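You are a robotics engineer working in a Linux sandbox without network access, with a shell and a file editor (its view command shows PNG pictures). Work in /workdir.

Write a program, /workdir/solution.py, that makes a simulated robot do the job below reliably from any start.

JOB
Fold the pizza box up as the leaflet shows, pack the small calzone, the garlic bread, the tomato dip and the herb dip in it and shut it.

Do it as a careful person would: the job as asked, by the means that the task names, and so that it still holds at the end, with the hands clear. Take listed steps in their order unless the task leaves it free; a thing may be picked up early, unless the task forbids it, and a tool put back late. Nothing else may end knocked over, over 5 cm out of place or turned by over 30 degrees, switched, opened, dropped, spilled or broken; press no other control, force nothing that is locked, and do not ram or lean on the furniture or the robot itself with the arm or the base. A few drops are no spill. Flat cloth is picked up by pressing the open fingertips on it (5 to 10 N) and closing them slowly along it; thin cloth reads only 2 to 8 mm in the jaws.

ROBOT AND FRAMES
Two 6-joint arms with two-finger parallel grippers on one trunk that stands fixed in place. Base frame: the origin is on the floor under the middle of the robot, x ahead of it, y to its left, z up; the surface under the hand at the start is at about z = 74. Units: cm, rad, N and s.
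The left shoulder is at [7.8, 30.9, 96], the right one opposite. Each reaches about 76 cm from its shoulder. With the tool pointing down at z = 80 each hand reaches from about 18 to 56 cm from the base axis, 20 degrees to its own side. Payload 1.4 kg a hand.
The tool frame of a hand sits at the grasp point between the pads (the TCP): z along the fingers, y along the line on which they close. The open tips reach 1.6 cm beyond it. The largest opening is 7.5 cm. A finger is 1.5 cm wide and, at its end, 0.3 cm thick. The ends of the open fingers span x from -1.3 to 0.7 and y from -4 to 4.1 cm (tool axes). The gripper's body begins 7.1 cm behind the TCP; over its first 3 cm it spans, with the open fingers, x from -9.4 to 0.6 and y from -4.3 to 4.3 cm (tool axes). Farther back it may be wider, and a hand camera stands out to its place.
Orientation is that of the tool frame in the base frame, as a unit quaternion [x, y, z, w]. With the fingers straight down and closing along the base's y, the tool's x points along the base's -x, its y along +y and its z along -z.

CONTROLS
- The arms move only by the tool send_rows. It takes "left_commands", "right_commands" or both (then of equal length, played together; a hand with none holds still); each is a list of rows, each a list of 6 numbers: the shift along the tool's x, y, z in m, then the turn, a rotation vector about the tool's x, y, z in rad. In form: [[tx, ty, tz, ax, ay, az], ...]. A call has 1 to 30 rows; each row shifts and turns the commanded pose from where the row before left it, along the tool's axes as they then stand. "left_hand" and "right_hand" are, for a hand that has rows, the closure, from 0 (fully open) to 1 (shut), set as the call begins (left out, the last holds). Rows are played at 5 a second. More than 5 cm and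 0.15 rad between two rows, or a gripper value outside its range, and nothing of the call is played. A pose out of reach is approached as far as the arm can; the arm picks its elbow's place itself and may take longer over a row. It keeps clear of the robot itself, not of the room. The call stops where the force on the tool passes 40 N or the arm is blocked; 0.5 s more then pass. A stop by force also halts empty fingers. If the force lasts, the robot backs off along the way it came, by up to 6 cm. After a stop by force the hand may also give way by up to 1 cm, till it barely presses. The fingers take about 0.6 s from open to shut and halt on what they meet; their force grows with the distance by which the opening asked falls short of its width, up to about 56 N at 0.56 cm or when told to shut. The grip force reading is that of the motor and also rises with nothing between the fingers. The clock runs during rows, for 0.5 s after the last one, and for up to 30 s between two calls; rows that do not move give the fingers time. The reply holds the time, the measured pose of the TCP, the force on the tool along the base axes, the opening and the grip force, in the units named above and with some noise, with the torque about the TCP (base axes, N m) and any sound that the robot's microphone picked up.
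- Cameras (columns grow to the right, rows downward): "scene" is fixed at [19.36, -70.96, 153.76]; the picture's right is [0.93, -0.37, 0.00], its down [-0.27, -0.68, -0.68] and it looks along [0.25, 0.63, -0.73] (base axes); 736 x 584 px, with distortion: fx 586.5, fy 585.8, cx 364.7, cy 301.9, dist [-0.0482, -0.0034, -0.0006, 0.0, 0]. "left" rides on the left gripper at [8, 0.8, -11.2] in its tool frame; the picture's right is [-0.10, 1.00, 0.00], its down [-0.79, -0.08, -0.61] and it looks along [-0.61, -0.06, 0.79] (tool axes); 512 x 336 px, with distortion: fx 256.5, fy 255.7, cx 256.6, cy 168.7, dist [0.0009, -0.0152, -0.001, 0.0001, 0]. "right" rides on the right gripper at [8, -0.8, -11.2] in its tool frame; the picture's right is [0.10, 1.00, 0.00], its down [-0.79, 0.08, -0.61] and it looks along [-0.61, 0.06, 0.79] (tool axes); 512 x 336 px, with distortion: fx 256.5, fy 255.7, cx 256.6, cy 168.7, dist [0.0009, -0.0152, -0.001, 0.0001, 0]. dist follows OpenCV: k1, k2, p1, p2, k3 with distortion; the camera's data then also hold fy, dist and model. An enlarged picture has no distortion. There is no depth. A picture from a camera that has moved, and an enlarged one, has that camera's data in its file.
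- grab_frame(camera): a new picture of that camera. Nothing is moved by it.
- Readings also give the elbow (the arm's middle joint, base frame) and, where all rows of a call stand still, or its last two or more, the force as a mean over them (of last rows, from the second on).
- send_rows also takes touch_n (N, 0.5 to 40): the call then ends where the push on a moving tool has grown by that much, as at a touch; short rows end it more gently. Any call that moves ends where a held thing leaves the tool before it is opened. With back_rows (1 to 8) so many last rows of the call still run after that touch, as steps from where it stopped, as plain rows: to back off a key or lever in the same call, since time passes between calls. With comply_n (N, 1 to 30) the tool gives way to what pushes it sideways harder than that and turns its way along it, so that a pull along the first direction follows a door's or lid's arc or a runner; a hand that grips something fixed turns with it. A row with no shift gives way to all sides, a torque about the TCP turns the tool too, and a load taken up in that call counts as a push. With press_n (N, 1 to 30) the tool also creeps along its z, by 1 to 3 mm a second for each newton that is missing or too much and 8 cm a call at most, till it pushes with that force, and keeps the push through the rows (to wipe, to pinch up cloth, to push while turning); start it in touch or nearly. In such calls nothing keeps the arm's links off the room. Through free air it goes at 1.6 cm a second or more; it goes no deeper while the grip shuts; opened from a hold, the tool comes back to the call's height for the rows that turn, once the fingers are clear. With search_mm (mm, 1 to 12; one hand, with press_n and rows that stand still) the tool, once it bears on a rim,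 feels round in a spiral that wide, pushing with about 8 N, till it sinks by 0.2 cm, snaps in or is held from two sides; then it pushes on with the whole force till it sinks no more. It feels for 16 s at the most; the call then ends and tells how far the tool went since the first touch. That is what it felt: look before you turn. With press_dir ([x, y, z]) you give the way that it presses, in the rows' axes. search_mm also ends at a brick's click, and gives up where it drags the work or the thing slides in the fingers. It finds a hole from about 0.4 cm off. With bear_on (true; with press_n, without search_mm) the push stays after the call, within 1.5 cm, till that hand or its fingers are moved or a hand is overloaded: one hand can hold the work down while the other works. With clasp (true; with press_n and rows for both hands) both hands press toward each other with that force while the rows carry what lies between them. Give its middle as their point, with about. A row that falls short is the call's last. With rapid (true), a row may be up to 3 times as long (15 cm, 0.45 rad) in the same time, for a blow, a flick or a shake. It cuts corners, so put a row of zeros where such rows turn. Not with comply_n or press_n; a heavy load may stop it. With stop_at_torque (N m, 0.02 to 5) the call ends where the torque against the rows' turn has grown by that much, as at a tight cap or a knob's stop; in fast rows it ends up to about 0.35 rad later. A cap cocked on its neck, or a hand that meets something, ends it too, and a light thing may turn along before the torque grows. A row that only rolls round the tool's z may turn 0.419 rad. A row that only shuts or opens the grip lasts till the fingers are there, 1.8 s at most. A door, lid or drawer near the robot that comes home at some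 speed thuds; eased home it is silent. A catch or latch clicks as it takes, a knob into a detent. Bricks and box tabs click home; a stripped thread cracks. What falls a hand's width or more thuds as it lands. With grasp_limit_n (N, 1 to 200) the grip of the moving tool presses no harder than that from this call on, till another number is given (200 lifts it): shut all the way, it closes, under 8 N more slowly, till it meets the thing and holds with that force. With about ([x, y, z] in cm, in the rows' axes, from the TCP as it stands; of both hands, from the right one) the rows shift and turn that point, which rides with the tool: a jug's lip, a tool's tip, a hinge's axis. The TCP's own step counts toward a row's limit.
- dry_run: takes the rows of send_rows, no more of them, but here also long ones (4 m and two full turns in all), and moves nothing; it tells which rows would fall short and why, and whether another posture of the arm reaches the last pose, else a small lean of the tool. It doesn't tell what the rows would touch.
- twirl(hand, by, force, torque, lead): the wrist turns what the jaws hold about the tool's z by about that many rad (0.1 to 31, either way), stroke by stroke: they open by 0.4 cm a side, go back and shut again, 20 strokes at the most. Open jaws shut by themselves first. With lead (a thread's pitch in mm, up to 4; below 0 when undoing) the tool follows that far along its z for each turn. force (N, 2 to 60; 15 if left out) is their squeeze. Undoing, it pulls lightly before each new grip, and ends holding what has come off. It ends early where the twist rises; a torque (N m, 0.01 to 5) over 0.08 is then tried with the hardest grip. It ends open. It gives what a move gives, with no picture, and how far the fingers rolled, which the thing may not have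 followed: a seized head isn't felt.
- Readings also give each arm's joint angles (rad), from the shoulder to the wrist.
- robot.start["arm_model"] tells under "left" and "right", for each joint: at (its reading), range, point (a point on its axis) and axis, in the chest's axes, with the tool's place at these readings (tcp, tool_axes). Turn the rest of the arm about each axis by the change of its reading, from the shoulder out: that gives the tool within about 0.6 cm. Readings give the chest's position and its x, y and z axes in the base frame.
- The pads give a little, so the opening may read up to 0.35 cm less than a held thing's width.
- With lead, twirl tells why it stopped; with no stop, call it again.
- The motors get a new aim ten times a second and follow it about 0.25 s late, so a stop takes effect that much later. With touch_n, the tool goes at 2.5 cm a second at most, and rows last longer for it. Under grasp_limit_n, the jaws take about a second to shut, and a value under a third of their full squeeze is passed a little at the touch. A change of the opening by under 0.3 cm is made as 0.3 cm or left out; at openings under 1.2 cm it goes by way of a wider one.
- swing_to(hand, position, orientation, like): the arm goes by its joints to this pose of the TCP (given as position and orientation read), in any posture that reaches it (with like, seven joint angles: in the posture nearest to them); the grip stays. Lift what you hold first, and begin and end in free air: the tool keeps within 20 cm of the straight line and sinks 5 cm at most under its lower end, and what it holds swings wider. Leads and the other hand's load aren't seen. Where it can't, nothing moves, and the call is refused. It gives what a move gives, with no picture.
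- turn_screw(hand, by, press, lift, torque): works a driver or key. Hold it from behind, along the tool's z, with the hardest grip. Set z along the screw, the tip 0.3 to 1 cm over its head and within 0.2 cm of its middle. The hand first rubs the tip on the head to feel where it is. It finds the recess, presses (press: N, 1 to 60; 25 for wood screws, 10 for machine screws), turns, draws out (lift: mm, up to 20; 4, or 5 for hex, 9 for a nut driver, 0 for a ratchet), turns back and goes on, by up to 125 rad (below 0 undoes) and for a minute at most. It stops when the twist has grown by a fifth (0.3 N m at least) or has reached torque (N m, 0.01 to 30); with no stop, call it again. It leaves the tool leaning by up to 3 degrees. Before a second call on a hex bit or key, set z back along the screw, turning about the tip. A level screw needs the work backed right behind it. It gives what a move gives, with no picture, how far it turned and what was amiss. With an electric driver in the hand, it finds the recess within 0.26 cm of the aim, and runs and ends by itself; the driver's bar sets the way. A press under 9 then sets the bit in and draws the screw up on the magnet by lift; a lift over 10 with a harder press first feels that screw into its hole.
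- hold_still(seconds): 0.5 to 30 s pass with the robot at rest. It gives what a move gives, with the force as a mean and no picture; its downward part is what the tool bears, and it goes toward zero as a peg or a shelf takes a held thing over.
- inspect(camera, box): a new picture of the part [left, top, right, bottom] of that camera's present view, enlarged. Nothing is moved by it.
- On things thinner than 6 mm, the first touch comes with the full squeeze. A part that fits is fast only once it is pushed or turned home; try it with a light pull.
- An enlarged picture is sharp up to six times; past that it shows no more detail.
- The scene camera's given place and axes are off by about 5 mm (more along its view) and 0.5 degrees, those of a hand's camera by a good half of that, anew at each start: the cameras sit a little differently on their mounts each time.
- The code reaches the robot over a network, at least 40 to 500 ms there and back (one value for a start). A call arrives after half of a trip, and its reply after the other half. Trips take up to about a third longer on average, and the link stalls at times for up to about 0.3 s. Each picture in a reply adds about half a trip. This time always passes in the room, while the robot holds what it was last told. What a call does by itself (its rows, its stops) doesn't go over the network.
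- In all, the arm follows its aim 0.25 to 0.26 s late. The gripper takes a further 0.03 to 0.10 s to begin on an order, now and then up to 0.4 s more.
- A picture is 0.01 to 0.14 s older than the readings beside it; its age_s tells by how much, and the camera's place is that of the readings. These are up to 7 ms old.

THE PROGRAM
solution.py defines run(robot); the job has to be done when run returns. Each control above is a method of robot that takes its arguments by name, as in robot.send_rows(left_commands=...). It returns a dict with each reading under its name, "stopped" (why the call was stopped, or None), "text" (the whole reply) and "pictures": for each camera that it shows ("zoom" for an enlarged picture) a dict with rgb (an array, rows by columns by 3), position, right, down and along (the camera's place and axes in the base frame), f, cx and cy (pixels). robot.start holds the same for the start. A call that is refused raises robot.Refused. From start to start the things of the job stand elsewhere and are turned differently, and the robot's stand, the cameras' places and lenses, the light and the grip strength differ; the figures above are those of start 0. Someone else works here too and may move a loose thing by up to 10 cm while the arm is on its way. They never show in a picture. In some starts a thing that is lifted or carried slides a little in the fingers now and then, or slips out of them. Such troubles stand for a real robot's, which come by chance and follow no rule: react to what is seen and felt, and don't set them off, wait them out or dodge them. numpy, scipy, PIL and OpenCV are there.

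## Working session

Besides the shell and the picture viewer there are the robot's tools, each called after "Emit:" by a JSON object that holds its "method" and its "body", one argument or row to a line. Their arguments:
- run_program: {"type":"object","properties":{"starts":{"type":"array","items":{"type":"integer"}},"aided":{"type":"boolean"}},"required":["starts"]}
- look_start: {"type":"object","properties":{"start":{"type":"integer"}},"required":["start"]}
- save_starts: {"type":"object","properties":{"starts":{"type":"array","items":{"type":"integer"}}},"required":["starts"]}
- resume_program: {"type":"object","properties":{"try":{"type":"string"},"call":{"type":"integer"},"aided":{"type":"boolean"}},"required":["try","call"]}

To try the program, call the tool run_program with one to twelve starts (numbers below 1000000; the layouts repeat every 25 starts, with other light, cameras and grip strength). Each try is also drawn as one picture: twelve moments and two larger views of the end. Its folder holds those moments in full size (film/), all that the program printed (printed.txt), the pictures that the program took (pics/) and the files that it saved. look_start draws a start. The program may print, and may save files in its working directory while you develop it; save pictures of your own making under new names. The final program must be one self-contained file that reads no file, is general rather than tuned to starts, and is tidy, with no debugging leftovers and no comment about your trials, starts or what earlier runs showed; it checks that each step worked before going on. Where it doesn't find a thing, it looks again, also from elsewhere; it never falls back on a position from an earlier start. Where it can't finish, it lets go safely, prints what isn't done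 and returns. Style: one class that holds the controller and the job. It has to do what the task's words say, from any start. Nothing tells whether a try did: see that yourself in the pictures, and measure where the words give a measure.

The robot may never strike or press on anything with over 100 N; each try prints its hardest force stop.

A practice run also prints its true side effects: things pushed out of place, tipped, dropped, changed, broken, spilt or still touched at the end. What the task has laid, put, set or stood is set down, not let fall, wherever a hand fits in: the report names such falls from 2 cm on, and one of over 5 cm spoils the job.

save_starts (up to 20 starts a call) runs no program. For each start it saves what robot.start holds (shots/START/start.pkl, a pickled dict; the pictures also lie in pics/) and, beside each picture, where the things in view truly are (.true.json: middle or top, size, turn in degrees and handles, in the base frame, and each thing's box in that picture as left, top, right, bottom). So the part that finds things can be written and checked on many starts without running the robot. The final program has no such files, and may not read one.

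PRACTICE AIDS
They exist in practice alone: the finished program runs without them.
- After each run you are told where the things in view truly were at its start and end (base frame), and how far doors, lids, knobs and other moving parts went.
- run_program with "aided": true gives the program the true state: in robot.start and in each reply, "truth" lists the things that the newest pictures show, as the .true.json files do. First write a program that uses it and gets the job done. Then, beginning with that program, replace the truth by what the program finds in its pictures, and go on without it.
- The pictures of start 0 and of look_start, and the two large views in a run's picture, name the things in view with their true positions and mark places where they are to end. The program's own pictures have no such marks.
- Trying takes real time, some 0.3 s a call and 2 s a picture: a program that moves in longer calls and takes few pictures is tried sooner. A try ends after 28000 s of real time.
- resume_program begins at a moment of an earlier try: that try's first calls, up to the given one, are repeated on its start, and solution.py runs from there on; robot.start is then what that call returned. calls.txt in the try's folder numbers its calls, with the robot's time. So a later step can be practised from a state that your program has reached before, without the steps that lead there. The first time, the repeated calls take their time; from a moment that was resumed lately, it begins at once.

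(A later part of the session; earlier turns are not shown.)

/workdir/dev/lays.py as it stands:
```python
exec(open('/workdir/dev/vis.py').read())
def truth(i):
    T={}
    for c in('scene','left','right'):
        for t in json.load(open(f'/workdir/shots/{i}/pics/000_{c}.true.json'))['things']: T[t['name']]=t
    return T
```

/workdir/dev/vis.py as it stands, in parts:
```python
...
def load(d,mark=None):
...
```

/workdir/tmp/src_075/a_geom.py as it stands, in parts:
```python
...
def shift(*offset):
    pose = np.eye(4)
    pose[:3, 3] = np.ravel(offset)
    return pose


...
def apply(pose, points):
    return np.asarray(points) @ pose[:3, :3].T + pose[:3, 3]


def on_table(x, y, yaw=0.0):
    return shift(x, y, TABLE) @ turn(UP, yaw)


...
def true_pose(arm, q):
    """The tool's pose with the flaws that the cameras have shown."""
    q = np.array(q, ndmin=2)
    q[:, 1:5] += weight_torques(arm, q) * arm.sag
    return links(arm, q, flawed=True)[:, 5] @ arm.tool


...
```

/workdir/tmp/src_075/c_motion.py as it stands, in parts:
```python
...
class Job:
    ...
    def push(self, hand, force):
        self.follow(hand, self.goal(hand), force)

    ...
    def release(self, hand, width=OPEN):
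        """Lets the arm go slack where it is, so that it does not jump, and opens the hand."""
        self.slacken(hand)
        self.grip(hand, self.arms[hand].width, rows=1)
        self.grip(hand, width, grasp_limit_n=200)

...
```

```bash
cd /workdir && ls dev; cat dev/pv.py 2>/dev/null | head -20; for s in 87 93 95 97 96; do echo "-- $s"; sed -n '/== fold_back_ears/,/== roll_front/p' runs/075_start$s/log.txt | grep -E -B1 "closed|leant|rail|seat|click|top [0-9]" | grep -v "^--" | head -22 | cut -c1-120; done
```

```text
base.py
base0.py
begin.py
build.py
cal0.py
cal1.py
cal_0.py
cam.py
dbg.py
dev.py
dry.py
drym.py
drypack.py
e1.py
e2.py
fit0.py
keys.py
l.sh
last.sh
lay.py
lays.py
lk.py
map1.py
map2.py
mont.py
off.py
old_steps.py
old_steps2.py
poses.json
probe.py
r.sh
sent.py
sub.py
swing2d.py
t.py
vis.py
x1.py
x10.py
x11.py
x12.py
x2.py
x3.py
x4.py
x5.py
x6.py
x7.py
x8.py
x9.py
y1.py
-- 87
 stroke 657 r [-1.6 -9.9 1.7] e [-0.1 -0.1 0.6] F [3 1 7] w0.86 lfe=90 fr=90 to=70 in=111 rfe=90
 leant 664 r [-7.3 -9.9 2.3] e [0.2 -0. -0.1] F [-1 -1 1] w1.44
 rail 667 r [-7.2 -9.9 2. ] e [0.3 -0. 0.6] F [0 -1 19] w1.44
 seat 8 N 670 r [-7.2 -9.7 2. ] e [0.3 0.1 0.6] F [-2 -1 19] w1.01
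 rail 673 r [-7.2 -9.9 1.8] e [0.3 -0.1 0.4] F [-1 -2 27] w1.37
 seat 12 N 676 r [-7.2 -9.7 1.8] e [0.3 0.1 0.4] F [-1 -1 26] w1.01
 rail 679 r [-7.5 -9.9 1.4] e [-0. -0.1 0. ] F [0 -2 30] w1.37
 seat 14 N 682 r [-7.6 -9.8 1.4] e [-0.1 0.1 -0. ] F [-3 -2 29] w0.97
 stroke 714 r [-0.4 -10.1 1.3] e [-0.4 -0.3 0.1] F [0 0 5] w0.83 lfe=90 fr=90 to=71 in=110 rfe=90
 leant 721 r [-7.3 -9.9 2.4] e [0.2 -0.1 -0. ] F [-1 0 0] w1.44
 rail 724 r [-7.3 -9.8 2.1] e [0.2 -0. 0.7] F [-2 0 18] w1.44
 seat 8 N 727 r [-7.3 -9.9 2.1] e [0.2 -0.1 0.7] F [-1 0 18] w1.04
 rail 730 r [-7.3 -10. 1.9] e [0.2 -0.2 0.5] F [0 0 26] w1.44
 seat 10 N 733 r [-7.3 -9.9 1.9] e [0.2 -0.1 0.5] F [0 1 26] w1.04
 rail 736 r [-7.6 -10.1 1.5] e [-0.1 -0.2 0.1] F [-2 0 27] w1.44
 seat 18 N 739 r [-7.6 -9.9 1.5] e [-0.1 -0.1 0.1] F [-2 0 30] w1.01
 stroke 771 r [-0.4 -10.1 1. ] e [-0.4 -0.3 -0.1] F [0 0 3] w0.86 lfe=90 fr=90 to=70 in=110 rfe=90
 leant 778 r [-7.3 -9.9 2.4] e [0.2 -0.1 0. ] F [-3 0 0] w1.44
 rail 781 r [-7.3 -9.9 2.1] e [0.2 -0.1 0.7] F [-3 0 18] w1.44
 seat 6 N 784 r [-7.3 -9.9 2.1] e [0.2 -0.1 0.7] F [-2 0 18] w1.04
 rail 787 r [-7.3 -10. 1.9] e [0.2 -0.2 0.5] F [-1 0 24] w1.44
 seat 8 N 790 r [-7.3 -9.9 1.9] e [0.2 -0.1 0.5] F [0 1 25] w1.04
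-- 93
 stroke 648 r [-1.9 -9.7 1.7] e [-0.4 0.1 0.6] F [-1 -1 2] w1.34 lfe=90 fr=90 to=72 in=98 rfe=90
 closed 657 r [-1.9 -9.8 2. ] e [-0. -0.1 -0.2] F [0 1 0] w0.86 in=109
 leant 664 r [-7.5 -9.9 2.4] e [0. -0.1 -0. ] F [-2 0 0] w1.34
 rail 667 r [-7.4 -9.9 2.1] e [0.1 -0. 0.7] F [-1 -1 18] w1.34
 seat 6 N 670 r [-7.4 -9.8 2.2] e [0.1 0. 0.7] F [-4 0 19] w1.02
 rail 673 r [-7.4 -10. 2.1] e [0.1 -0.1 0.6] F [-3 -1 26] w1.38
 seat 12 N 676 r [-7.4 -9.8 2. ] e [0.1 0. 0.6] F [-5 0 27] w0.99
 rail 679 r [-7.7 -9.9 1.8] e [-0.2 -0.1 0.3] F [-2 0 30] w1.38
 seat 29 N 682 r [-7.7 -9.8 1.7] e [-0.2 0. 0.3] F [-3 0 30] w0.96
 stroke 714 r [-0.8 -9.9 1. ] e [-0.8 -0.1 -0.2] F [-4 0 1] w0.83 lfe=90 fr=90 to=71 in=109 rfe=90
 leant 721 r [-7.4 -9.9 2.4] e [0.1 -0. 0. ] F [-1 0 1] w1.44
 rail 724 r [-7.4 -9.9 2.2] e [0.1 -0. 0.8] F [-1 -1 17] w1.44
 seat 9 N 727 r [-7.3 -9.8 2.2] e [0.2 0. 0.8] F [-3 0 19] w1.02
 rail 730 r [-7.3 -9.9 2.1] e [0.2 -0.1 0.6] F [-2 0 26] w1.41
 seat 12 N 733 r [-7.3 -9.8 2.1] e [0.2 -0. 0.6] F [-4 0 28] w0.99
 rail 736 r [-7.7 -9.9 1.8] e [-0.2 -0.1 0.3] F [-2 0 30] w1.41
 seat 33 N 739 r [-7.7 -9.8 1.8] e [-0.2 0. 0.3] F [-5 1 32] w0.96
 stroke 771 r [0.6 -9.9 0.8] e [-0.9 -0.1 -0.3] F [-5 0 0] w0.83 lfe=90 fr=90 to=70 in=110 rfe=90
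 leant 778 r [-7.3 -9.9 2.4] e [0.2 -0. -0. ] F [-1 0 1] w1.44
 rail 781 r [-7.2 -9.9 2.1] e [0.3 -0.1 0.7] F [0 -1 16] w1.44
 seat 9 N 784 r [-7.2 -9.8 2.2] e [0.3 0. 0.7] F [-3 0 20] w0.99
 rail 787 r [-7.4 -9.9 2. ] e [0.1 -0.1 0.6] F [0 -1 25] w1.38
-- 95
 stroke 721 r [-1.6 -9.5 1.9] e [-0.1 0.3 0.7] F [0 -1 14] w1.74 ls=89 lfe=90 fr=89 to=85 in=78 rfe=90
 closed 730 r [-1.6 -9.6 2.1] e [-0. -0.1 -0.1] F [0 -3 -1] w1.19 to=70 in=103
 closed 739 r [-1.9 -9.8 2. ] e [-0.2 -0.2 -0.2] F [-1 1 -1] w0.87 in=109
 leant 746 r [-7.3 -9.8 2.4] e [0.2 0. -0.1] F [-1 0 2] w1.36
 rail 749 r [-7.3 -9.7 2.2] e [0.2 0.1 0.7] F [-2 0 19] w1.36
 seat 7 N 752 r [-7.3 -9.8 2.2] e [0.2 0. 0.7] F [-2 0 20] w1.04
 rail 755 r [-7.4 -9.9 2. ] e [0.1 -0.1 0.6] F [-1 0 27] w1.42
 seat 10 N 758 r [-7.4 -9.8 2. ] e [0.1 0. 0.6] F [-2 0 27] w1.01
 rail 761 r [-7.7 -9.9 1.8] e [-0.2 -0.1 0.3] F [-2 0 31] w1.42
 seat 30 N 764 r [-7.6 -9.9 1.8] e [-0.1 -0. 0.3] F [-5 0 33] w0.96
look 777 0.72 [36.9 -13.9 12.5] fr=90(90) to=71(70) in=118(108) lfe=83(90)
 top 798 r [-0.5 -9.5 4.6] e [-0.5 0.1 -0.7] F [1 0 28] w7.45
-- 97
 stroke 859 l [1.3 -9.6 1.8] e [-0.2 0.2 0.7] F [0 0 3] w1.48 rfe=90 fr=90 to=75 in=95 lfe=90
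 closed 868 l [1.4 -9.8 2.2] e [0. -0.2 -0. ] F [0 1 0] w0.84 to=70 in=111
 leant 875 l [2.1 -9.6 2.1] e [-5.4 0.3 -0.3] F [-6 -2 4] w1.32 in=100
!! 877 stopped in row 5 (left hand): the force on the tool passed its limit a
FAIL 877 roll_front:2116 seat_tabs:2052 follow:904 send:2581 send:836 break_off:853 RuntimeError: a move was stopped
 stroke 940 l [1.7 -10. 0.5] e [0.2 -0.3 -0.6] F [1 0 -1] w0.84 ls=92 rs=92 rfe=90 fr=91 to=57 in=122 lfe=90
 leant 955 l [7.2 -9.8 2.5] e [-0.3 0.1 0. ] F [-8 1 8] w1.40 in=115
 rail 958 l [7.3 -9.7 2. ] e [-0.2 0.1 0.6] F [0 0 20] w1.43 to=73 in=99
 seat 17 N 961 l [7.2 -9.9 2. ] e [-0.3 -0.1 0.5] F [0 0 21] w1.09 in=107
 rail 964 l [7.3 -9.9 1.7] e [-0.2 -0. 0.3] F [-2 0 29] w1.37 rs=88 to=69
 seat 23 N 967 l [7.3 -10. 1.6] e [-0.2 -0.1 0.1] F [-1 0 29] w1.04
 rail 970 l [7.4 -10. 1.5] e [-0.1 -0.2 0.1] F [0 -1 31] w1.43
 seat 26 N 973 l [7.4 -10. 1.5] e [-0.1 -0.1 0.1] F [-1 0 32] w1.01
-- 96
 stroke 742 r [-1.5 -9.6 2.1] e [-0. 0.1 0.9] F [0 -1 5] w1.62 lfe=90 fr=90 to=80 in=87 rfe=90
 closed 751 r [-1.6 -9.9 2.3] e [-0.1 -0.3 0.1] F [0 0 0] w0.86 to=72 in=108
 leant 766 r [-7.1 -9.8 2.3] e [0.4 0.1 -0.1] F [5 0 8] w1.35
 rail 769 r [-7.2 -9.9 1.9] e [0.3 -0.1 0.5] F [2 0 20] w1.35
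 seat 8 N 772 r [-7.2 -10.1 1.9] e [0.3 -0.3 0.5] F [0 0 21] w1.04
 rail 775 r [-7.4 -10.2 1.5] e [0.1 -0.3 0.1] F [1 0 28] w1.44
 seat 27 N 778 r [-7.4 -10.1 1.5] e [0.1 -0.3 0.1] F [2 1 26] w1.00
 rail 781 r [-7.4 -10.2 1.4] e [0.1 -0.3 -0.1] F [1 0 32] w1.40
 seat 29 N 784 r [-7.5 -10.1 1.4] e [0. -0.2 -0.1] F [3 1 32] w0.99
 stroke 957 r [-1.5 -10.4 1.2] e [-0. -0.6 0.1] F [2 0 1] w0.85 lfe=90 fr=90 to=62 in=118 rfe=90
 leant 964 r [-4.9 -10. 2. ] e [2.6 -0.1 -0.5] F [0 0 0] w1.42 in=111
 rail 967 r [-5.4 -10. 1.3] e [2.1 -0.1 -0.1] F [3 0 13] w1.44 to=72 in=101
!! 969 heard click, click
!! 969 stopped in row 3 (right hand): the held thing left the tool; the comma
 seat 6 N 972 r [-5.6 -10.2 1.2] e [1.9 -0.4 -0.3] F [5 0 16] w1.01 ls=89 to=80 rs=89
look 985 0.70 [37.7 -3.2 8.5] fr=94(90) to=87(80) in=90(99)
 top 1006 r [-0.6 -9.7 4.5] e [-0.6 -0.1 -0.8] F [1 2 28] w7.47 to=85 in=94
```

```bash
cd /workdir && cat tmp/ang.py | head -30; cat > tmp/seat.py <<'E'
import glob,re,sys,pickle,numpy as np
for d in sorted(sum((glob.glob('/workdir/runs/%s*'%a) for a in sys.argv[1:]),[])):
    L=open(d+'/log.txt').read()
    if '== fold_back_ears' not in L: continue
    L=L.split('== fold_back_ears')[1].split('== roll_front')[0].split('\n')
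    T={c:t for c,p,r,t in pickle.load(open(d+'/pics.pkl','rb'))};out=[]
    for l in L:
        m=re.match(r' (stroke|held|closed|seat|leant|rail|top) (?:(\S+) N )?(\d+) [lr] .*F \[\S+ \S+ (\S+)\] w(\S+)',l)
        if 'click' in l: out.append('CLICK'*l.count('click'))
        if m and float(m[5])>.1:
            t=T[int(m[3])];f,a,b=[t[n]['now'] for n in('front','top','inner')]
            c=np.cumsum(np.radians([f,a,b]));y=-(np.cos(c)*[4.87,.7,4.95]).sum();z=.135+(np.sin(c)*[4.87,.7,4.95]).sum()
            out.append('%s%s:%.2f,%.2f'%(m[1][:2],'' if not m[2] else '%.0f'%float(m[2]),y,z))
    print(d[-12:].replace('_start',' '),*out[:13],flush=True)
E
python3 tmp/seat.py 071 072 075
```

```text
import pickle,sys,glob
d=glob.glob('/workdir/runs/'+sys.argv[1])[0];a,b=map(int,sys.argv[2:4]);last={}
sh=lambda n:''.join(w[0] for w in n.split()) if ' ' in n else n[:2]
for c,p,r,t in pickle.load(open(d+'/pics.pkl','rb')):
    if a<=c<=b:
        o=['%s=%.1f'%(sh(n),v['now']) for n,v in t.items() if 'now' in v and v['t']==c and abs(last.get(n,-99)-v['now'])>.15]
        last.update({n:v['now'] for n,v in t.items() if 'now' in v and v['t']==c and abs(last.get(n,-99)-v['now'])>.15})
        if o: print(c,*o)
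/071 50 st:2.02,0.34 he7:1.87,0.34 he7:0.70,0.28 CLICKCLICK se:0.66,0.17 to:0.77,0.04
/071 53 st:2.01,0.34 he9:1.90,0.34 he23:0.78,0.30 CLICKCLICK se:0.66,0.18 to:0.77,0.08
/071 55 st:0.64,0.29 he8:0.65,0.28 CLICKCLICK se:0.65,0.17 to:0.77,0.06
/071 58 st:1.96,0.34 he12:1.83,0.34 he11:0.66,0.21 CLICKCLICK se:0.66,0.18 to:0.77,0.06
/071 60 st:0.64,0.29 he19:0.65,0.28 se:0.66,0.21 he11:0.65,0.19 CLICKCLICK se:0.65,0.18 to:0.77,0.06
/071 62 st:1.25,0.32 he22:0.79,0.30 se:0.78,0.30 he19:0.79,0.30 se:0.77,0.30 he11:0.66,0.23 CLICKCLICK se:0.66,0.18 to:0.77,0.06
/071 65 st:1.59,0.33 he20:0.65,0.28 se:0.65,0.25 he7:0.66,0.22 CLICKCLICK se:0.66,0.17 st:0.65,0.18 he28:0.65,0.18 se:0.65,0.18 he7:0.65,0.18 se:0.65,0.17 he9:0.65,0.18 se:0.65,0.17
/071 72 st:1.96,0.34 he7:1.79,0.34 he21:0.79,0.30 se:0.69,0.30 CLICKCLICK he11:0.66,0.18 se:0.66,0.18 to:0.77,0.07
/071 73 st:1.98,0.34 he8:1.86,0.34 he24:0.79,0.30 CLICKCLICK se:0.66,0.17 to:0.77,0.08
/071 76 st:0.65,0.28 he20:0.65,0.22 CLICKCLICK se:0.66,0.17 to:0.78,0.06
/071 89 st:1.99,0.34 he9:1.90,0.34 he22:0.65,0.21 CLICKCLICK se:0.65,0.18 to:0.77,0.07
072 102 st:0.65,0.29 he8:0.66,0.34 se:0.65,0.34 he33:0.65,0.37 se:0.65,0.37 he7:0.65,0.38 se:0.66,0.37 he6:0.69,0.40 se:0.66,0.37 he8:0.67,0.40 se:0.66,0.39 he6:0.66,0.39 se:0.66,0.38
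/072 56 st:2.09,0.34 he11:1.92,0.34 he12:0.66,0.21 CLICKCLICK se:0.65,0.17 to:0.78,0.10
/072 57 st:1.69,0.33 he6:1.75,0.34 he11:0.66,0.21 CLICKCLICK se:0.65,0.17 st:0.65,0.18 he12:0.65,0.17 se:0.65,0.17 he20:0.66,0.17 se:0.66,0.17 he8:0.66,0.17 se:0.65,0.15 he37:0.65,0.16
/072 69 st:1.86,0.33 he8:1.74,0.34 he22:0.78,0.30 CLICKCLICK se:0.66,0.18 to:0.77,0.06
/072 74 st:0.65,0.27 he22:0.78,0.30 se:0.65,0.18 he8:0.70,0.18 se:0.66,0.17 he12:0.65,0.17 se:0.65,0.17 he8:0.66,0.18 se:0.66,0.17 he34:0.65,0.17 se:0.65,0.17 he18:0.66,0.17 se:0.66,0.17
/072 79 st:1.82,0.34 he8:1.69,0.34 he21:0.78,0.30 se:0.65,0.18 he11:0.65,0.18 se:0.65,0.17 he11:0.66,0.18 se:0.65,0.17 he12:0.66,0.18 se:0.66,0.18 he33:0.65,0.18 se:0.65,0.18 he17:0.65,0.18
/072 83 st:1.67,0.33 he4:1.43,0.33 he7:1.23,0.32 he19:0.66,0.29 se:0.66,0.21 he8:0.66,0.19 CLICKCLICK se:0.66,0.18 to:0.77,0.07
/072 84 st:2.03,0.34 he7:1.95,0.34 he6:1.76,0.34 he8:1.59,0.34 he22:0.80,0.30 se:0.78,0.30 he7:0.67,0.21 CLICKCLICK se:0.66,0.18 to:0.77,0.07
/072 87 st:2.67,1.04 st:2.11,0.91 st:1.98,0.85 st:2.12,0.95 st:2.03,0.89 st:2.05,0.92 st:2.07,0.91 st:2.11,0.92 st:2.07,0.90 st:2.00,0.87 st:1.94,0.84 st:1.98,0.86 st:2.03,0.88
/072 90 st:0.65,0.30 he8:1.42,0.33 he19:0.65,0.28 CLICKCLICK se:0.66,0.18 to:0.78,0.08
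/072 91 st:1.87,0.33 he8:1.74,0.34 he23:0.77,0.30 se:0.65,0.28 he7:0.66,0.23 CLICKCLICK se:0.66,0.18 to:0.77,0.06
/072 96 st:2.03,0.34 he8:1.93,0.34 he22:0.78,0.30 CLICKCLICK se:0.66,0.18 to:0.78,0.07
075 102 st:0.66,0.39 st:3.38,2.34 st:3.52,3.81 st:3.61,3.25 st:3.34,4.68 st:3.48,4.44 st:3.66,3.97 st:3.57,4.02
/075 69 st:1.62,0.33 cl:0.65,0.30 le:1.33,0.33 ra:1.31,0.33 se27:1.09,0.32 ra:1.08,0.32 se23:0.91,0.31 ra:0.89,0.30 se27:0.87,0.30 st:3.40,2.37 st:3.36,4.70 st:3.61,3.38 st:3.38,4.32
/075 84 st:1.98,0.34 cl:1.46,0.32 cl:0.65,0.27 le:0.77,0.20 CLICKCLICK ra:0.78,0.12 se4:0.74,0.09 to:0.77,0.06
/075 87 st:0.65,0.30 le:0.81,0.30 ra:0.82,0.30 se8:0.82,0.30 ra:0.82,0.30 se12:0.83,0.30 ra:0.83,0.30 se14:0.82,0.30 st:0.65,0.29 le:0.82,0.30 ra:0.83,0.30 se8:0.83,0.30 ra:0.84,0.30
/075 93 st:1.45,0.33 cl:0.65,0.28 le:0.81,0.30 ra:0.81,0.30 se6:0.82,0.30 ra:0.82,0.30 se12:0.82,0.30 ra:0.82,0.30 se29:0.81,0.30 st:0.64,0.28 le:0.81,0.30 ra:0.82,0.30 se9:0.83,0.30
/075 95 st:2.08,0.34 cl:1.22,0.32 cl:0.64,0.28 le:0.81,0.30 ra:0.82,0.30 se7:0.82,0.30 ra:0.83,0.30 se10:0.82,0.30 ra:0.82,0.30 se30:0.81,0.30 to:0.87,0.30
/075 96 st:1.86,0.34 cl:0.65,0.28 le:0.83,0.30 ra:0.84,0.30 se8:0.84,0.30 ra:0.84,0.30 se27:0.82,0.30 ra:0.83,0.30 se29:0.82,0.30 st:3.60,4.07 st:3.55,4.16 st:3.74,4.24 st:0.65,0.38
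/075 97 st:1.59,0.33 cl:0.65,0.30 le:1.30,0.33 st:0.66,0.43 le:1.41,0.53 ra:1.36,0.33 se17:0.91,0.31 ra:0.91,0.31 se23:0.82,0.30 ra:0.82,0.30 se26:0.81,0.30
```

```bash
cd /workdir
sed -n '/== fold_back_ears/,$p' runs/075_start93/log.txt | grep -vE "leant|rail|seat " | cut -c1-150 | head -40; echo; sed -n '/== fold_flap/,/== herb/p' runs/075_start96/log.txt | cut -c1-110 | head -50; sed -n '/== make_room/,/== start_sides/p' runs/075_start97/log.txt | cut -c1-150;
```

```text
== fold_back_ears: call 527, 742 s, real 1237
hold 1.2
 upright 555 r [-1.6 -9.2 3.4] e [-0.1 0. 0.1] F [0 -1 1] w5.06 lfe=85 fr=69 ls=82 to=4 rfe=86
place [37.5 -15. 20. ] cost 4.1+0.0 12
look 579 0.68 [37.5 -14.7 19.7] rfe=80(87)
look 592 0.71 [37.1 -14.1 19.5] fr=52(52)
hold 2.1
 stroke 622 r [-1.6 -9.7 5. ] e [-0.1 -0.1 3. ] F [-5 0 26] w0.00 lfe=91 fr=90 ls=89 to=91 in=4 rfe=91 rs=89
look 633 0.66 [37.1 -14.1 19.6] fr=53(53) to=52(50)
 stroke 648 r [-1.9 -9.7 1.7] e [-0.4 0.1 0.6] F [-1 -1 2] w1.34 lfe=90 fr=90 to=72 in=98 rfe=90
 closed 657 r [-1.9 -9.8 2. ] e [-0. -0.1 -0.2] F [0 1 0] w0.86 in=109
look 695 0.84 [37.2 -14.1 19.6] fr=54(53) to=47(55) in=69(61)
 stroke 714 r [-0.8 -9.9 1. ] e [-0.8 -0.1 -0.2] F [-4 0 1] w0.83 lfe=90 fr=90 to=71 in=109 rfe=90
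look 752 0.68 [37.3 -14.1 19.7] fr=54(53) to=63(55) in=53(61)
 stroke 771 r [0.6 -9.9 0.8] e [-0.9 -0.1 -0.3] F [-5 0 0] w0.83 lfe=90 fr=90 to=70 in=110 rfe=90
look 809 0.79 [37.3 -14.1 19.7] fr=54(53) to=43(54) in=73(62)
 stroke 828 r [0.6 -9.9 0.9] e [-0.9 -0.1 -0.3] F [-2 0 1] w0.83 lfe=90 fr=90 to=70 in=110 rfe=90
look 866 0.79 [37.2 -13.9 19.9] fr=53(53) to=14(54) in=103(61)
!! 882 stopped in row 2 (left hand): the force on the tool passed its limit a
FAIL 882 roll_front:2107 stroke:2024 follow:904 send:2581 send:836 break_off:853 RuntimeError: a move was stopped
 end lfe=90 fr=90 to=70 in=111 rfe=90
look 904 0.11 [38.5 -18.7 17.8] ERR [5. 3.6 3.5] fr=35(54) to=16(54) in=100(63)
look 907 0.69 [33.7 -22.2 14.3] fr=55(54) to=52(54) in=62(63)
hold 9.7
 stroke 941 r [-0.3 -10. 1.2] e [-0.3 -0.2 0.1] F [-4 0 0] w0.86 lfe=90 fr=90 to=69 in=111 rfe=90
look 979 0.71 [33.7 -22.2 14.6] fr=53(53) to=57(54) in=58(62)
 stroke 998 r [-0.4 -9.9 1.2] e [-0.4 -0.2 0.1] F [-2 0 1] w0.86 lfe=90 fr=90 to=70 in=110 rfe=90
look 1036 0.70 [33.8 -22.3 14.6] fr=54(53) to=65(54) in=50(62)
 stroke 1055 r [0.8 -10. 0.9] e [-0.7 -0.2 -0.3] F [-2 0 2] w0.83 lfe=90 fr=90 to=70 in=110 rfe=90
look 1093 0.85 [33.8 -22.3 14.7] fr=54(53) to=50(54) in=66(62)
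 stroke 1112 r [-0.8 -9.9 0.8] e [-0.8 -0.1 -0.3] F [-3 0 0] w0.86 lfe=90 fr=90 to=70 in=110 rfe=90
look 1150 0.82 [33.8 -22.3 14.8] fr=54(53) to=46(54) in=70(62)
 stroke 1169 r [-0.8 -9.9 0.7] e [-0.8 -0.1 -0.4] F [-3 0 0] w0.86 lfe=90 fr=90 to=69 in=111 rfe=90
look 1215 0.75 [33.8 -22.3 14.8] fr=54(53) to=13(54) in=87(62)
!! 1231 stopped in row 3 (left hand): the force on the tool passed its limit a
FAIL 1231 roll_front:2107 stroke:2024 follow:904 send:2581 send:836 break_off:853 RuntimeError: a move was stopped
 end lfe=90 fr=90 to=69 in=111 rfe=90
look 1253 0.09 [30.9 -22.2 2.5] ERR [0. 7.8 -21.9] fr=44(54) to=15(53) in=76(63)
look 1256 0.33 [27.9 -22.9 24.8] ERR [-2.9 7.1 0.4] fr=6(54) to=0(53) in=82(63)
look 1259 0.72 [31.1 -30. 24.5] fr=55(54) to=50(53) in=63(63)

== fold_flap: call 1273, 1461 s, real 2356
spot calzone 0.87 [74.66 42.3 188. ] 1.0
spot garlic bread 0.88 [61.96 40.38 12. ] 1.0
board [68.66 41.5 9. ]
 drawn l [22.9 45.7 0.8] e [1.7 0.1 -0.5] F [5 0 9] w0.00
 drawn l [21.2 45.6 0.8] e [1.6 0.1 -0.4] F [5 0 9] w0.00
spot calzone 0.89 [73.22 41.98 188. ] 1.0
spot calzone 0.90 [73.06 42.14 188. ] 1.0
spot garlic bread 0.83 [60.36 39.9 12. ] 1.0
board [67.46 41.34 9. ]
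 drawn l [23.7 53.3 0.8] e [1.4 0.1 -0.4] F [5 0 10] w0.00
 drawn l [21.9 53.1 0.8] e [1.2 -0.1 -0.4] F [5 0 10] w0.00
spot calzone 0.88 [71.62 41.66 188. ] 1.0
spot calzone 0.88 [71.46 41.98 188. ] 1.0
spot garlic bread 0.85 [59.24 39.26 12. ] 1.0
board [65.86 40.78 9. ]
spot garlic bread 0.86 [59.08 39.42 12. ] 1.0
carry garlic bread 0.9 2.3 3.1 [4.67 5.86 9.8 9.62 9.44]
spot garlic bread 0.75 [58.92 39.58 12. ] 1.0
 picked 6.6 N l [24.2 49.1 1.2] e [0.1 0.1 0.3] F [2 0 2] w3.74
 set l [3.7 2.7 0.3] e [-0.2 0.1 -0.1] F [0 0 1] w3.74
look 1400 0.76 [40. -11.7 5.5] lfe=96(90) rfe=98(90)
spot garlic bread 0.85 [43.95 -8.19 96. ] 0.27
spot calzone 0.90 [71.78 41.98 188. ] 1.0
carry calzone 5.5 3.9 3.4 [4.5 6.35 12.19 11.14 9.39]
spot calzone 0.68 [71.78 41.82 188. ] 1.0
!! 1423 stopped in row 9 (left hand): the held thing left the tool; the comman
 picked 3.3 N l [35.4 50.4 1.3] e [0.2 0.1 0.3] F [-1 0 0] w4.17
!! 1435 stopped in row 7 (left hand): the held thing left the tool; the comman
look 1458 0.75 [40.1 -11.6 5.5] lfe=97(90) rfe=98(90)
spot calzone 0.87 [69.7 36.06 212. ] 1.0
spot calzone 0.83 [70.02 36.38 212. ] 1.0
carry calzone 4.6 4.7 3.5 [4.5 12.35 12.19 11.14 9.39]
spot calzone 0.69 [70.18 36.54 212. ] 1.0
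!! 1479 stopped in row 8 (left hand): the held thing left the tool; the comman
 picked 3.5 N l [33.2 44.5 1.3] e [0.1 0. 0.3] F [0 0 0] w4.36
 set l [-3.4 4.2 0.8] e [0.1 -0.2 0.3] F [0 1 3] w4.36
spot calzone 0.92 [36.48 -8.66 100. ] 0.27
== calzone: call 1515, 1730 s, real 2588
== garlic: call 1515, 1730 s, real 2588
spot tomato dip 0.70 [31.16 -50.5 0. ] 0.0
carry tomato dip 0.0 1.2 2.3 [4.7 4.78 7.61 10.44 10.52]
spot tomato dip 0.55 [31.8 -57.7 0. ] 0.0
spot tomato dip 0.63 [31.8 -57.7 0. ] 0.0
carry tomato dip 0.0 1.2 2.3 [4.7 4.78 7.61 10.44 10.52]
spot tomato dip 0.70 [31.96 -57.7 0. ] 0.0
 picked 4.2 N r [-13.3 -45.1 1.2] e [0.1 -0.1 0.1] F [1 -1 0] w4.63
 set r [-5.4 -5.4 1.4] e [-0.1 -0.2 0.1] F [0 0 1] w4.63
look 1576 0.77 [40.1 -11.7 5.6] lfe=98(90)
spot tomato dip 0.68 [35.49 -17.05 0. ] 0.27
== make_room: call 157, 218 s, real 215
hold 3.3
 edge l [1.7 -17.7 1.2] e [0.2 0.3 0.1] F [-2 -6 3] w5.01
 edge l [1.5 -17.6 1.1] e [0. 0.4 0. ] F [0 -3 1] w5.01
 upright 197 l [1.5 -9.9 4. ] e [-0. -0.7 0.6] F [2 -2 4] w5.01 fr=63 to=7 in=7
look 210 0.75 [48.2 3.5 140.6] fr=77(77)
place [43.5 9. 154. ] cost 3.8+0.0 44
 around 259 r [-7. 0. 16.3] e [-0.2 0. -0.1] F [-2 -2 1] w7.50 rs=17
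look 283 0.69 [42.9 9.5 152.8] ls=43(42) rs=0(6)
place [43.5 9. 178. ] cost 2.2+0.0 38
 around 343 r [10.5 5.1 7.4] e [-0. 0.1 -0.1] F [-1 -2 0] w7.50 ba=3 lfe=-8
FAIL 345 start_sides:1900 take_aloft:1826 take:1723 RuntimeError: the fingers have missed the card
 end
look 369 0.74 [44.2 6.4 188.3] fr=45(43) ls=41(41) rs=6(6)
hold 0.9
 upright 397 l [1.7 -9. 3.2] e [0.2 0.2 -0.1] F [0 -2 1] w5.01 fr=69
look 410 0.76 [44.2 6.4 -171.6] fr=77(80)
place [40.5 6.5 -190. ] cost 2.9+0.0 22
 around 453 r [10.4 -0.1 7.2] e [-0.2 -0.1 -0.2] F [0 2 0] w7.48
look 477 0.61 [40.3 6.6 172.7] rs=71(70) rfe=-10(-27)
== start_sides: call 477, 586 s, real 1044
```

```bash
cd /workdir && cat > tmp/cz.py <<'E'
import sys;A=sys.argv[1:];sys.argv=sys.argv[:1]
exec(open('/workdir/dev/lays.py').read())
import glob
d=glob.glob('/workdir/runs/'+A[0])[0];a,b=map(int,A[1:3])
M=pickle.load(open(d+'/marks.pkl','rb'));m=pickle.loads(M['fold_flap']);arm=m['arms']['left'];G=m['gauge']
ev=[]
for c,p,r,t in pickle.load(open(d+'/pics.pkl','rb')):
    if 'calzone' in t and t['calzone']['t']==c and a-30<=c<=b: ev.append((c,0,t['calzone']))
for s in pickle.load(open(d+'/sent.pkl','rb')):
    if a<=s[0]<=b and s[1]=='left': ev.append((s[0],1,s))
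last=None
for c,k,e in sorted(ev,key=lambda e:e[:2]):
    if k==0:
        C=G@shift(0,0,1)@on_table(*e['centre'][:2],e['yaw']);e=dict(e);e.pop('t');e.pop('name')
        if e!=last: print(c,e,C[:2,3].round(1))
        last=e
    else:
        P=np.linalg.inv(C)@true_pose(arm,e[8])[0]
        print(c,e[2][-2:],apply(P,TIP*UP).round(1),'y',P[:3,1].round(2),'z',P[:3,2].round(2),'F',np.round(e[9]),e[10])
E
python3 tmp/cz.py 075_start96 1408 1490 | cut -c1-170; grep -n "broken\|dent" runs/075_start96/calls.txt runs/075_start96/printed.txt | head
```

```text
1398 {'centre': [71.5, 43.4, 76.5], 'size': [10.4, 5.4, 3.0], 'yaw': -169.0, 'tilt': 0, 'foot_top_z': [75.0, 78.0]} [71.9 41.6]
1410 ['travel', 'travel'] [ 1.5 -0.4  4.5] y [-0.03 -1.    0.  ] z [-0.68  0.02 -0.73] F [ 1.  0. -0.] 7.5
1412 ['settle', 'grip'] [ 1.4 -0.5  4.9] y [-0.03 -1.   -0.  ] z [-0.69  0.02 -0.72] F [ 2. -1. -0.] 7.5
1414 ['settle', 'grip'] [ 1.1 -0.5  5.6] y [-0.03 -1.   -0.  ] z [-0.7   0.02 -0.72] F [ 0.  1. -1.] 7.5
1417 ['close_on', 'follow'] [ 1.3 -0.4  1.3] y [-0.03 -1.   -0.  ] z [-0.69  0.02 -0.72] F [1. 0. 1.] 7.5
1419 ['close_on', 'follow'] [ 1.5 -0.4  0.2] y [-0.03 -1.   -0.  ] z [-0.69  0.02 -0.73] F [-2. -0.  3.] 6.31
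1421 ['push', 'follow'] [ 1.6 -0.4 -0. ] y [-0.03 -1.   -0.  ] z [-0.68  0.02 -0.73] F [-1. -1.  6.] 6.31
1425 ['send', 'send'] [ 1.4 -0.4  0.3] y [-0.03 -1.    0.  ] z [-0.69  0.02 -0.72] F [-2.  0.  0.] 4.55
1425 ['close_on', 'grip'] [ 1.4 -0.4  0.3] y [-0.03 -1.    0.  ] z [-0.69  0.02 -0.72] F [-2.  0.  0.] 4.55
1427 ['close_on', 'grip'] [ 1.3 -0.5  0.3] y [-0.03 -1.    0.  ] z [-0.69  0.02 -0.72] F [-2.  0.  0.] 4.17
1429 ['move_item', 'follow'] [ 1.7 -0.4  1.1] y [-0.03 -1.    0.  ] z [-0.68  0.02 -0.74] F [ 1.  0. -2.] 3.86
1431 ['settle', 'grip'] [ 1.1 -0.4  2.7] y [-0.03 -1.    0.  ] z [-0.69  0.02 -0.72] F [ 3.  1. -2.] 3.83
1433 ['settle', 'grip'] [ 1.3 -0.4  2.5] y [-0.03 -1.    0.  ] z [-0.69  0.02 -0.72] F [ 5.  0. -1.] 3.83
1439 ['send', 'send'] [43.8 42.   6.6] y [-1.    0.08  0.  ] z [ 0.04  0.52 -0.85] F [-2.  2.  1.] 3.33
1439 ['move_item', 'follow'] [43.8 42.   6.6] y [-1.    0.08  0.  ] z [ 0.04  0.52 -0.85] F [-2.  2.  1.] 3.33
1441 ['settle', 'grip'] [43.4 42.6  7.3] y [-1.    0.08  0.01] z [ 0.03  0.53 -0.85] F [-2.  1.  0.] 3.33
1443 ['settle', 'grip'] [43.9 42.   6.5] y [-1.    0.08 -0.01] z [ 0.05  0.51 -0.86] F [-1.  1.  1.] 3.33
1445 ['settle', 'grip'] [43.8 42.3  6.8] y [-1.    0.08  0.  ] z [ 0.04  0.53 -0.85] F [ 2. -2. -0.] 3.33
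1447 ['settle', 'grip'] [43.8 42.3  6.7] y [-1.    0.08  0.  ] z [ 0.04  0.52 -0.85] F [-0. -0. -1.] 3.33
1449 ['move_item', 'grip'] [43.7 42.2  6.7] y [-1.    0.08  0.  ] z [ 0.04  0.52 -0.85] F [ 0. -0. -2.] 7.47
1451 ['push', 'follow'] [43.7 42.2  6.7] y [-1.    0.08  0.  ] z [ 0.04  0.52 -0.85] F [-0. -0. -1.] 7.47
1453 ['lift_off', 'follow'] [43.7 42.3  9.9] y [-1.    0.08  0.  ] z [ 0.04  0.53 -0.85] F [ 1.  0. -1.] 7.47
1455 ['travel', 'travel'] [41.8 41.6  8.4] y [-0.95 -0.32 -0.06] z [-0.05  0.34 -0.94] F [-2.  2. -0.] 7.47
1456 {'centre': [69.7, 37.9, 76.5], 'size': [10.4, 5.4, 3.0], 'yaw': -146.0, 'tilt': 0, 'foot_top_z': [75.0, 78.0]} [70.  36.1]
1460 ['travel', 'travel'] [ 2.  -8.8 14.4] y [-0.7   0.52  0.49] z [-0.54  0.07 -0.84] F [-3.  0. -0.] 7.47
1465 ['travel', 'travel'] [ 7.4 -3.  12.9] y [ 0.81 -0.31 -0.49] z [-0.36  0.4  -0.84] F [2. 1. 0.] 7.47
1468 ['travel', 'travel'] [1.2 0.  5.1] y [-0.02 -1.    0.01] z [-0.69  0.01 -0.72] F [-5. -0.  1.] 7.47
1470 ['settle', 'grip'] [ 0.8 -0.1  5.5] y [-0.02 -1.   -0.  ] z [-0.7   0.01 -0.71] F [ 4. -1.  1.] 7.47
1473 ['close_on', 'follow'] [ 1.  -0.3  1.3] y [-0.01 -1.    0.  ] z [-0.7   0.01 -0.72] F [0. 0. 1.] 7.47
1475 ['close_on', 'follow'] [ 1.1 -0.3  0.2] y [-0.01 -1.    0.01] z [-0.69  0.   -0.72] F [-3. -1.  3.] 6.17
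1477 ['push', 'follow'] [ 1.2 -0.4 -0. ] y [-0.02 -1.    0.01] z [-0.69  0.   -0.72] F [-1. -2.  7.] 6.17
1481 ['send', 'send'] [ 1.  -0.5  0.3] y [-0.01 -1.    0.02] z [-0.7  -0.   -0.72] F [1. 0. 0.] 4.49
1481 ['close_on', 'grip'] [ 1.  -0.5  0.3] y [-0.01 -1.    0.02] z [-0.7  -0.   -0.72] F [1. 0. 0.] 4.49
1483 ['close_on', 'grip'] [ 1.  -0.3  0.3] y [-0.02 -1.    0.02] z [-0.7  -0.   -0.72] F [1. 0. 0.] 4.36
1485 ['move_item', 'follow'] [ 1.4 -0.4  1.1] y [-0.02 -1.    0.01] z [-0.68  0.   -0.74] F [-1. -0. -2.] 4.36
1487 ['settle', 'grip'] [ 1.1 -0.2  2.5] y [-0.02 -1.    0.  ] z [-0.69  0.01 -0.73] F [ 5. -0. -0.] 4.36
```

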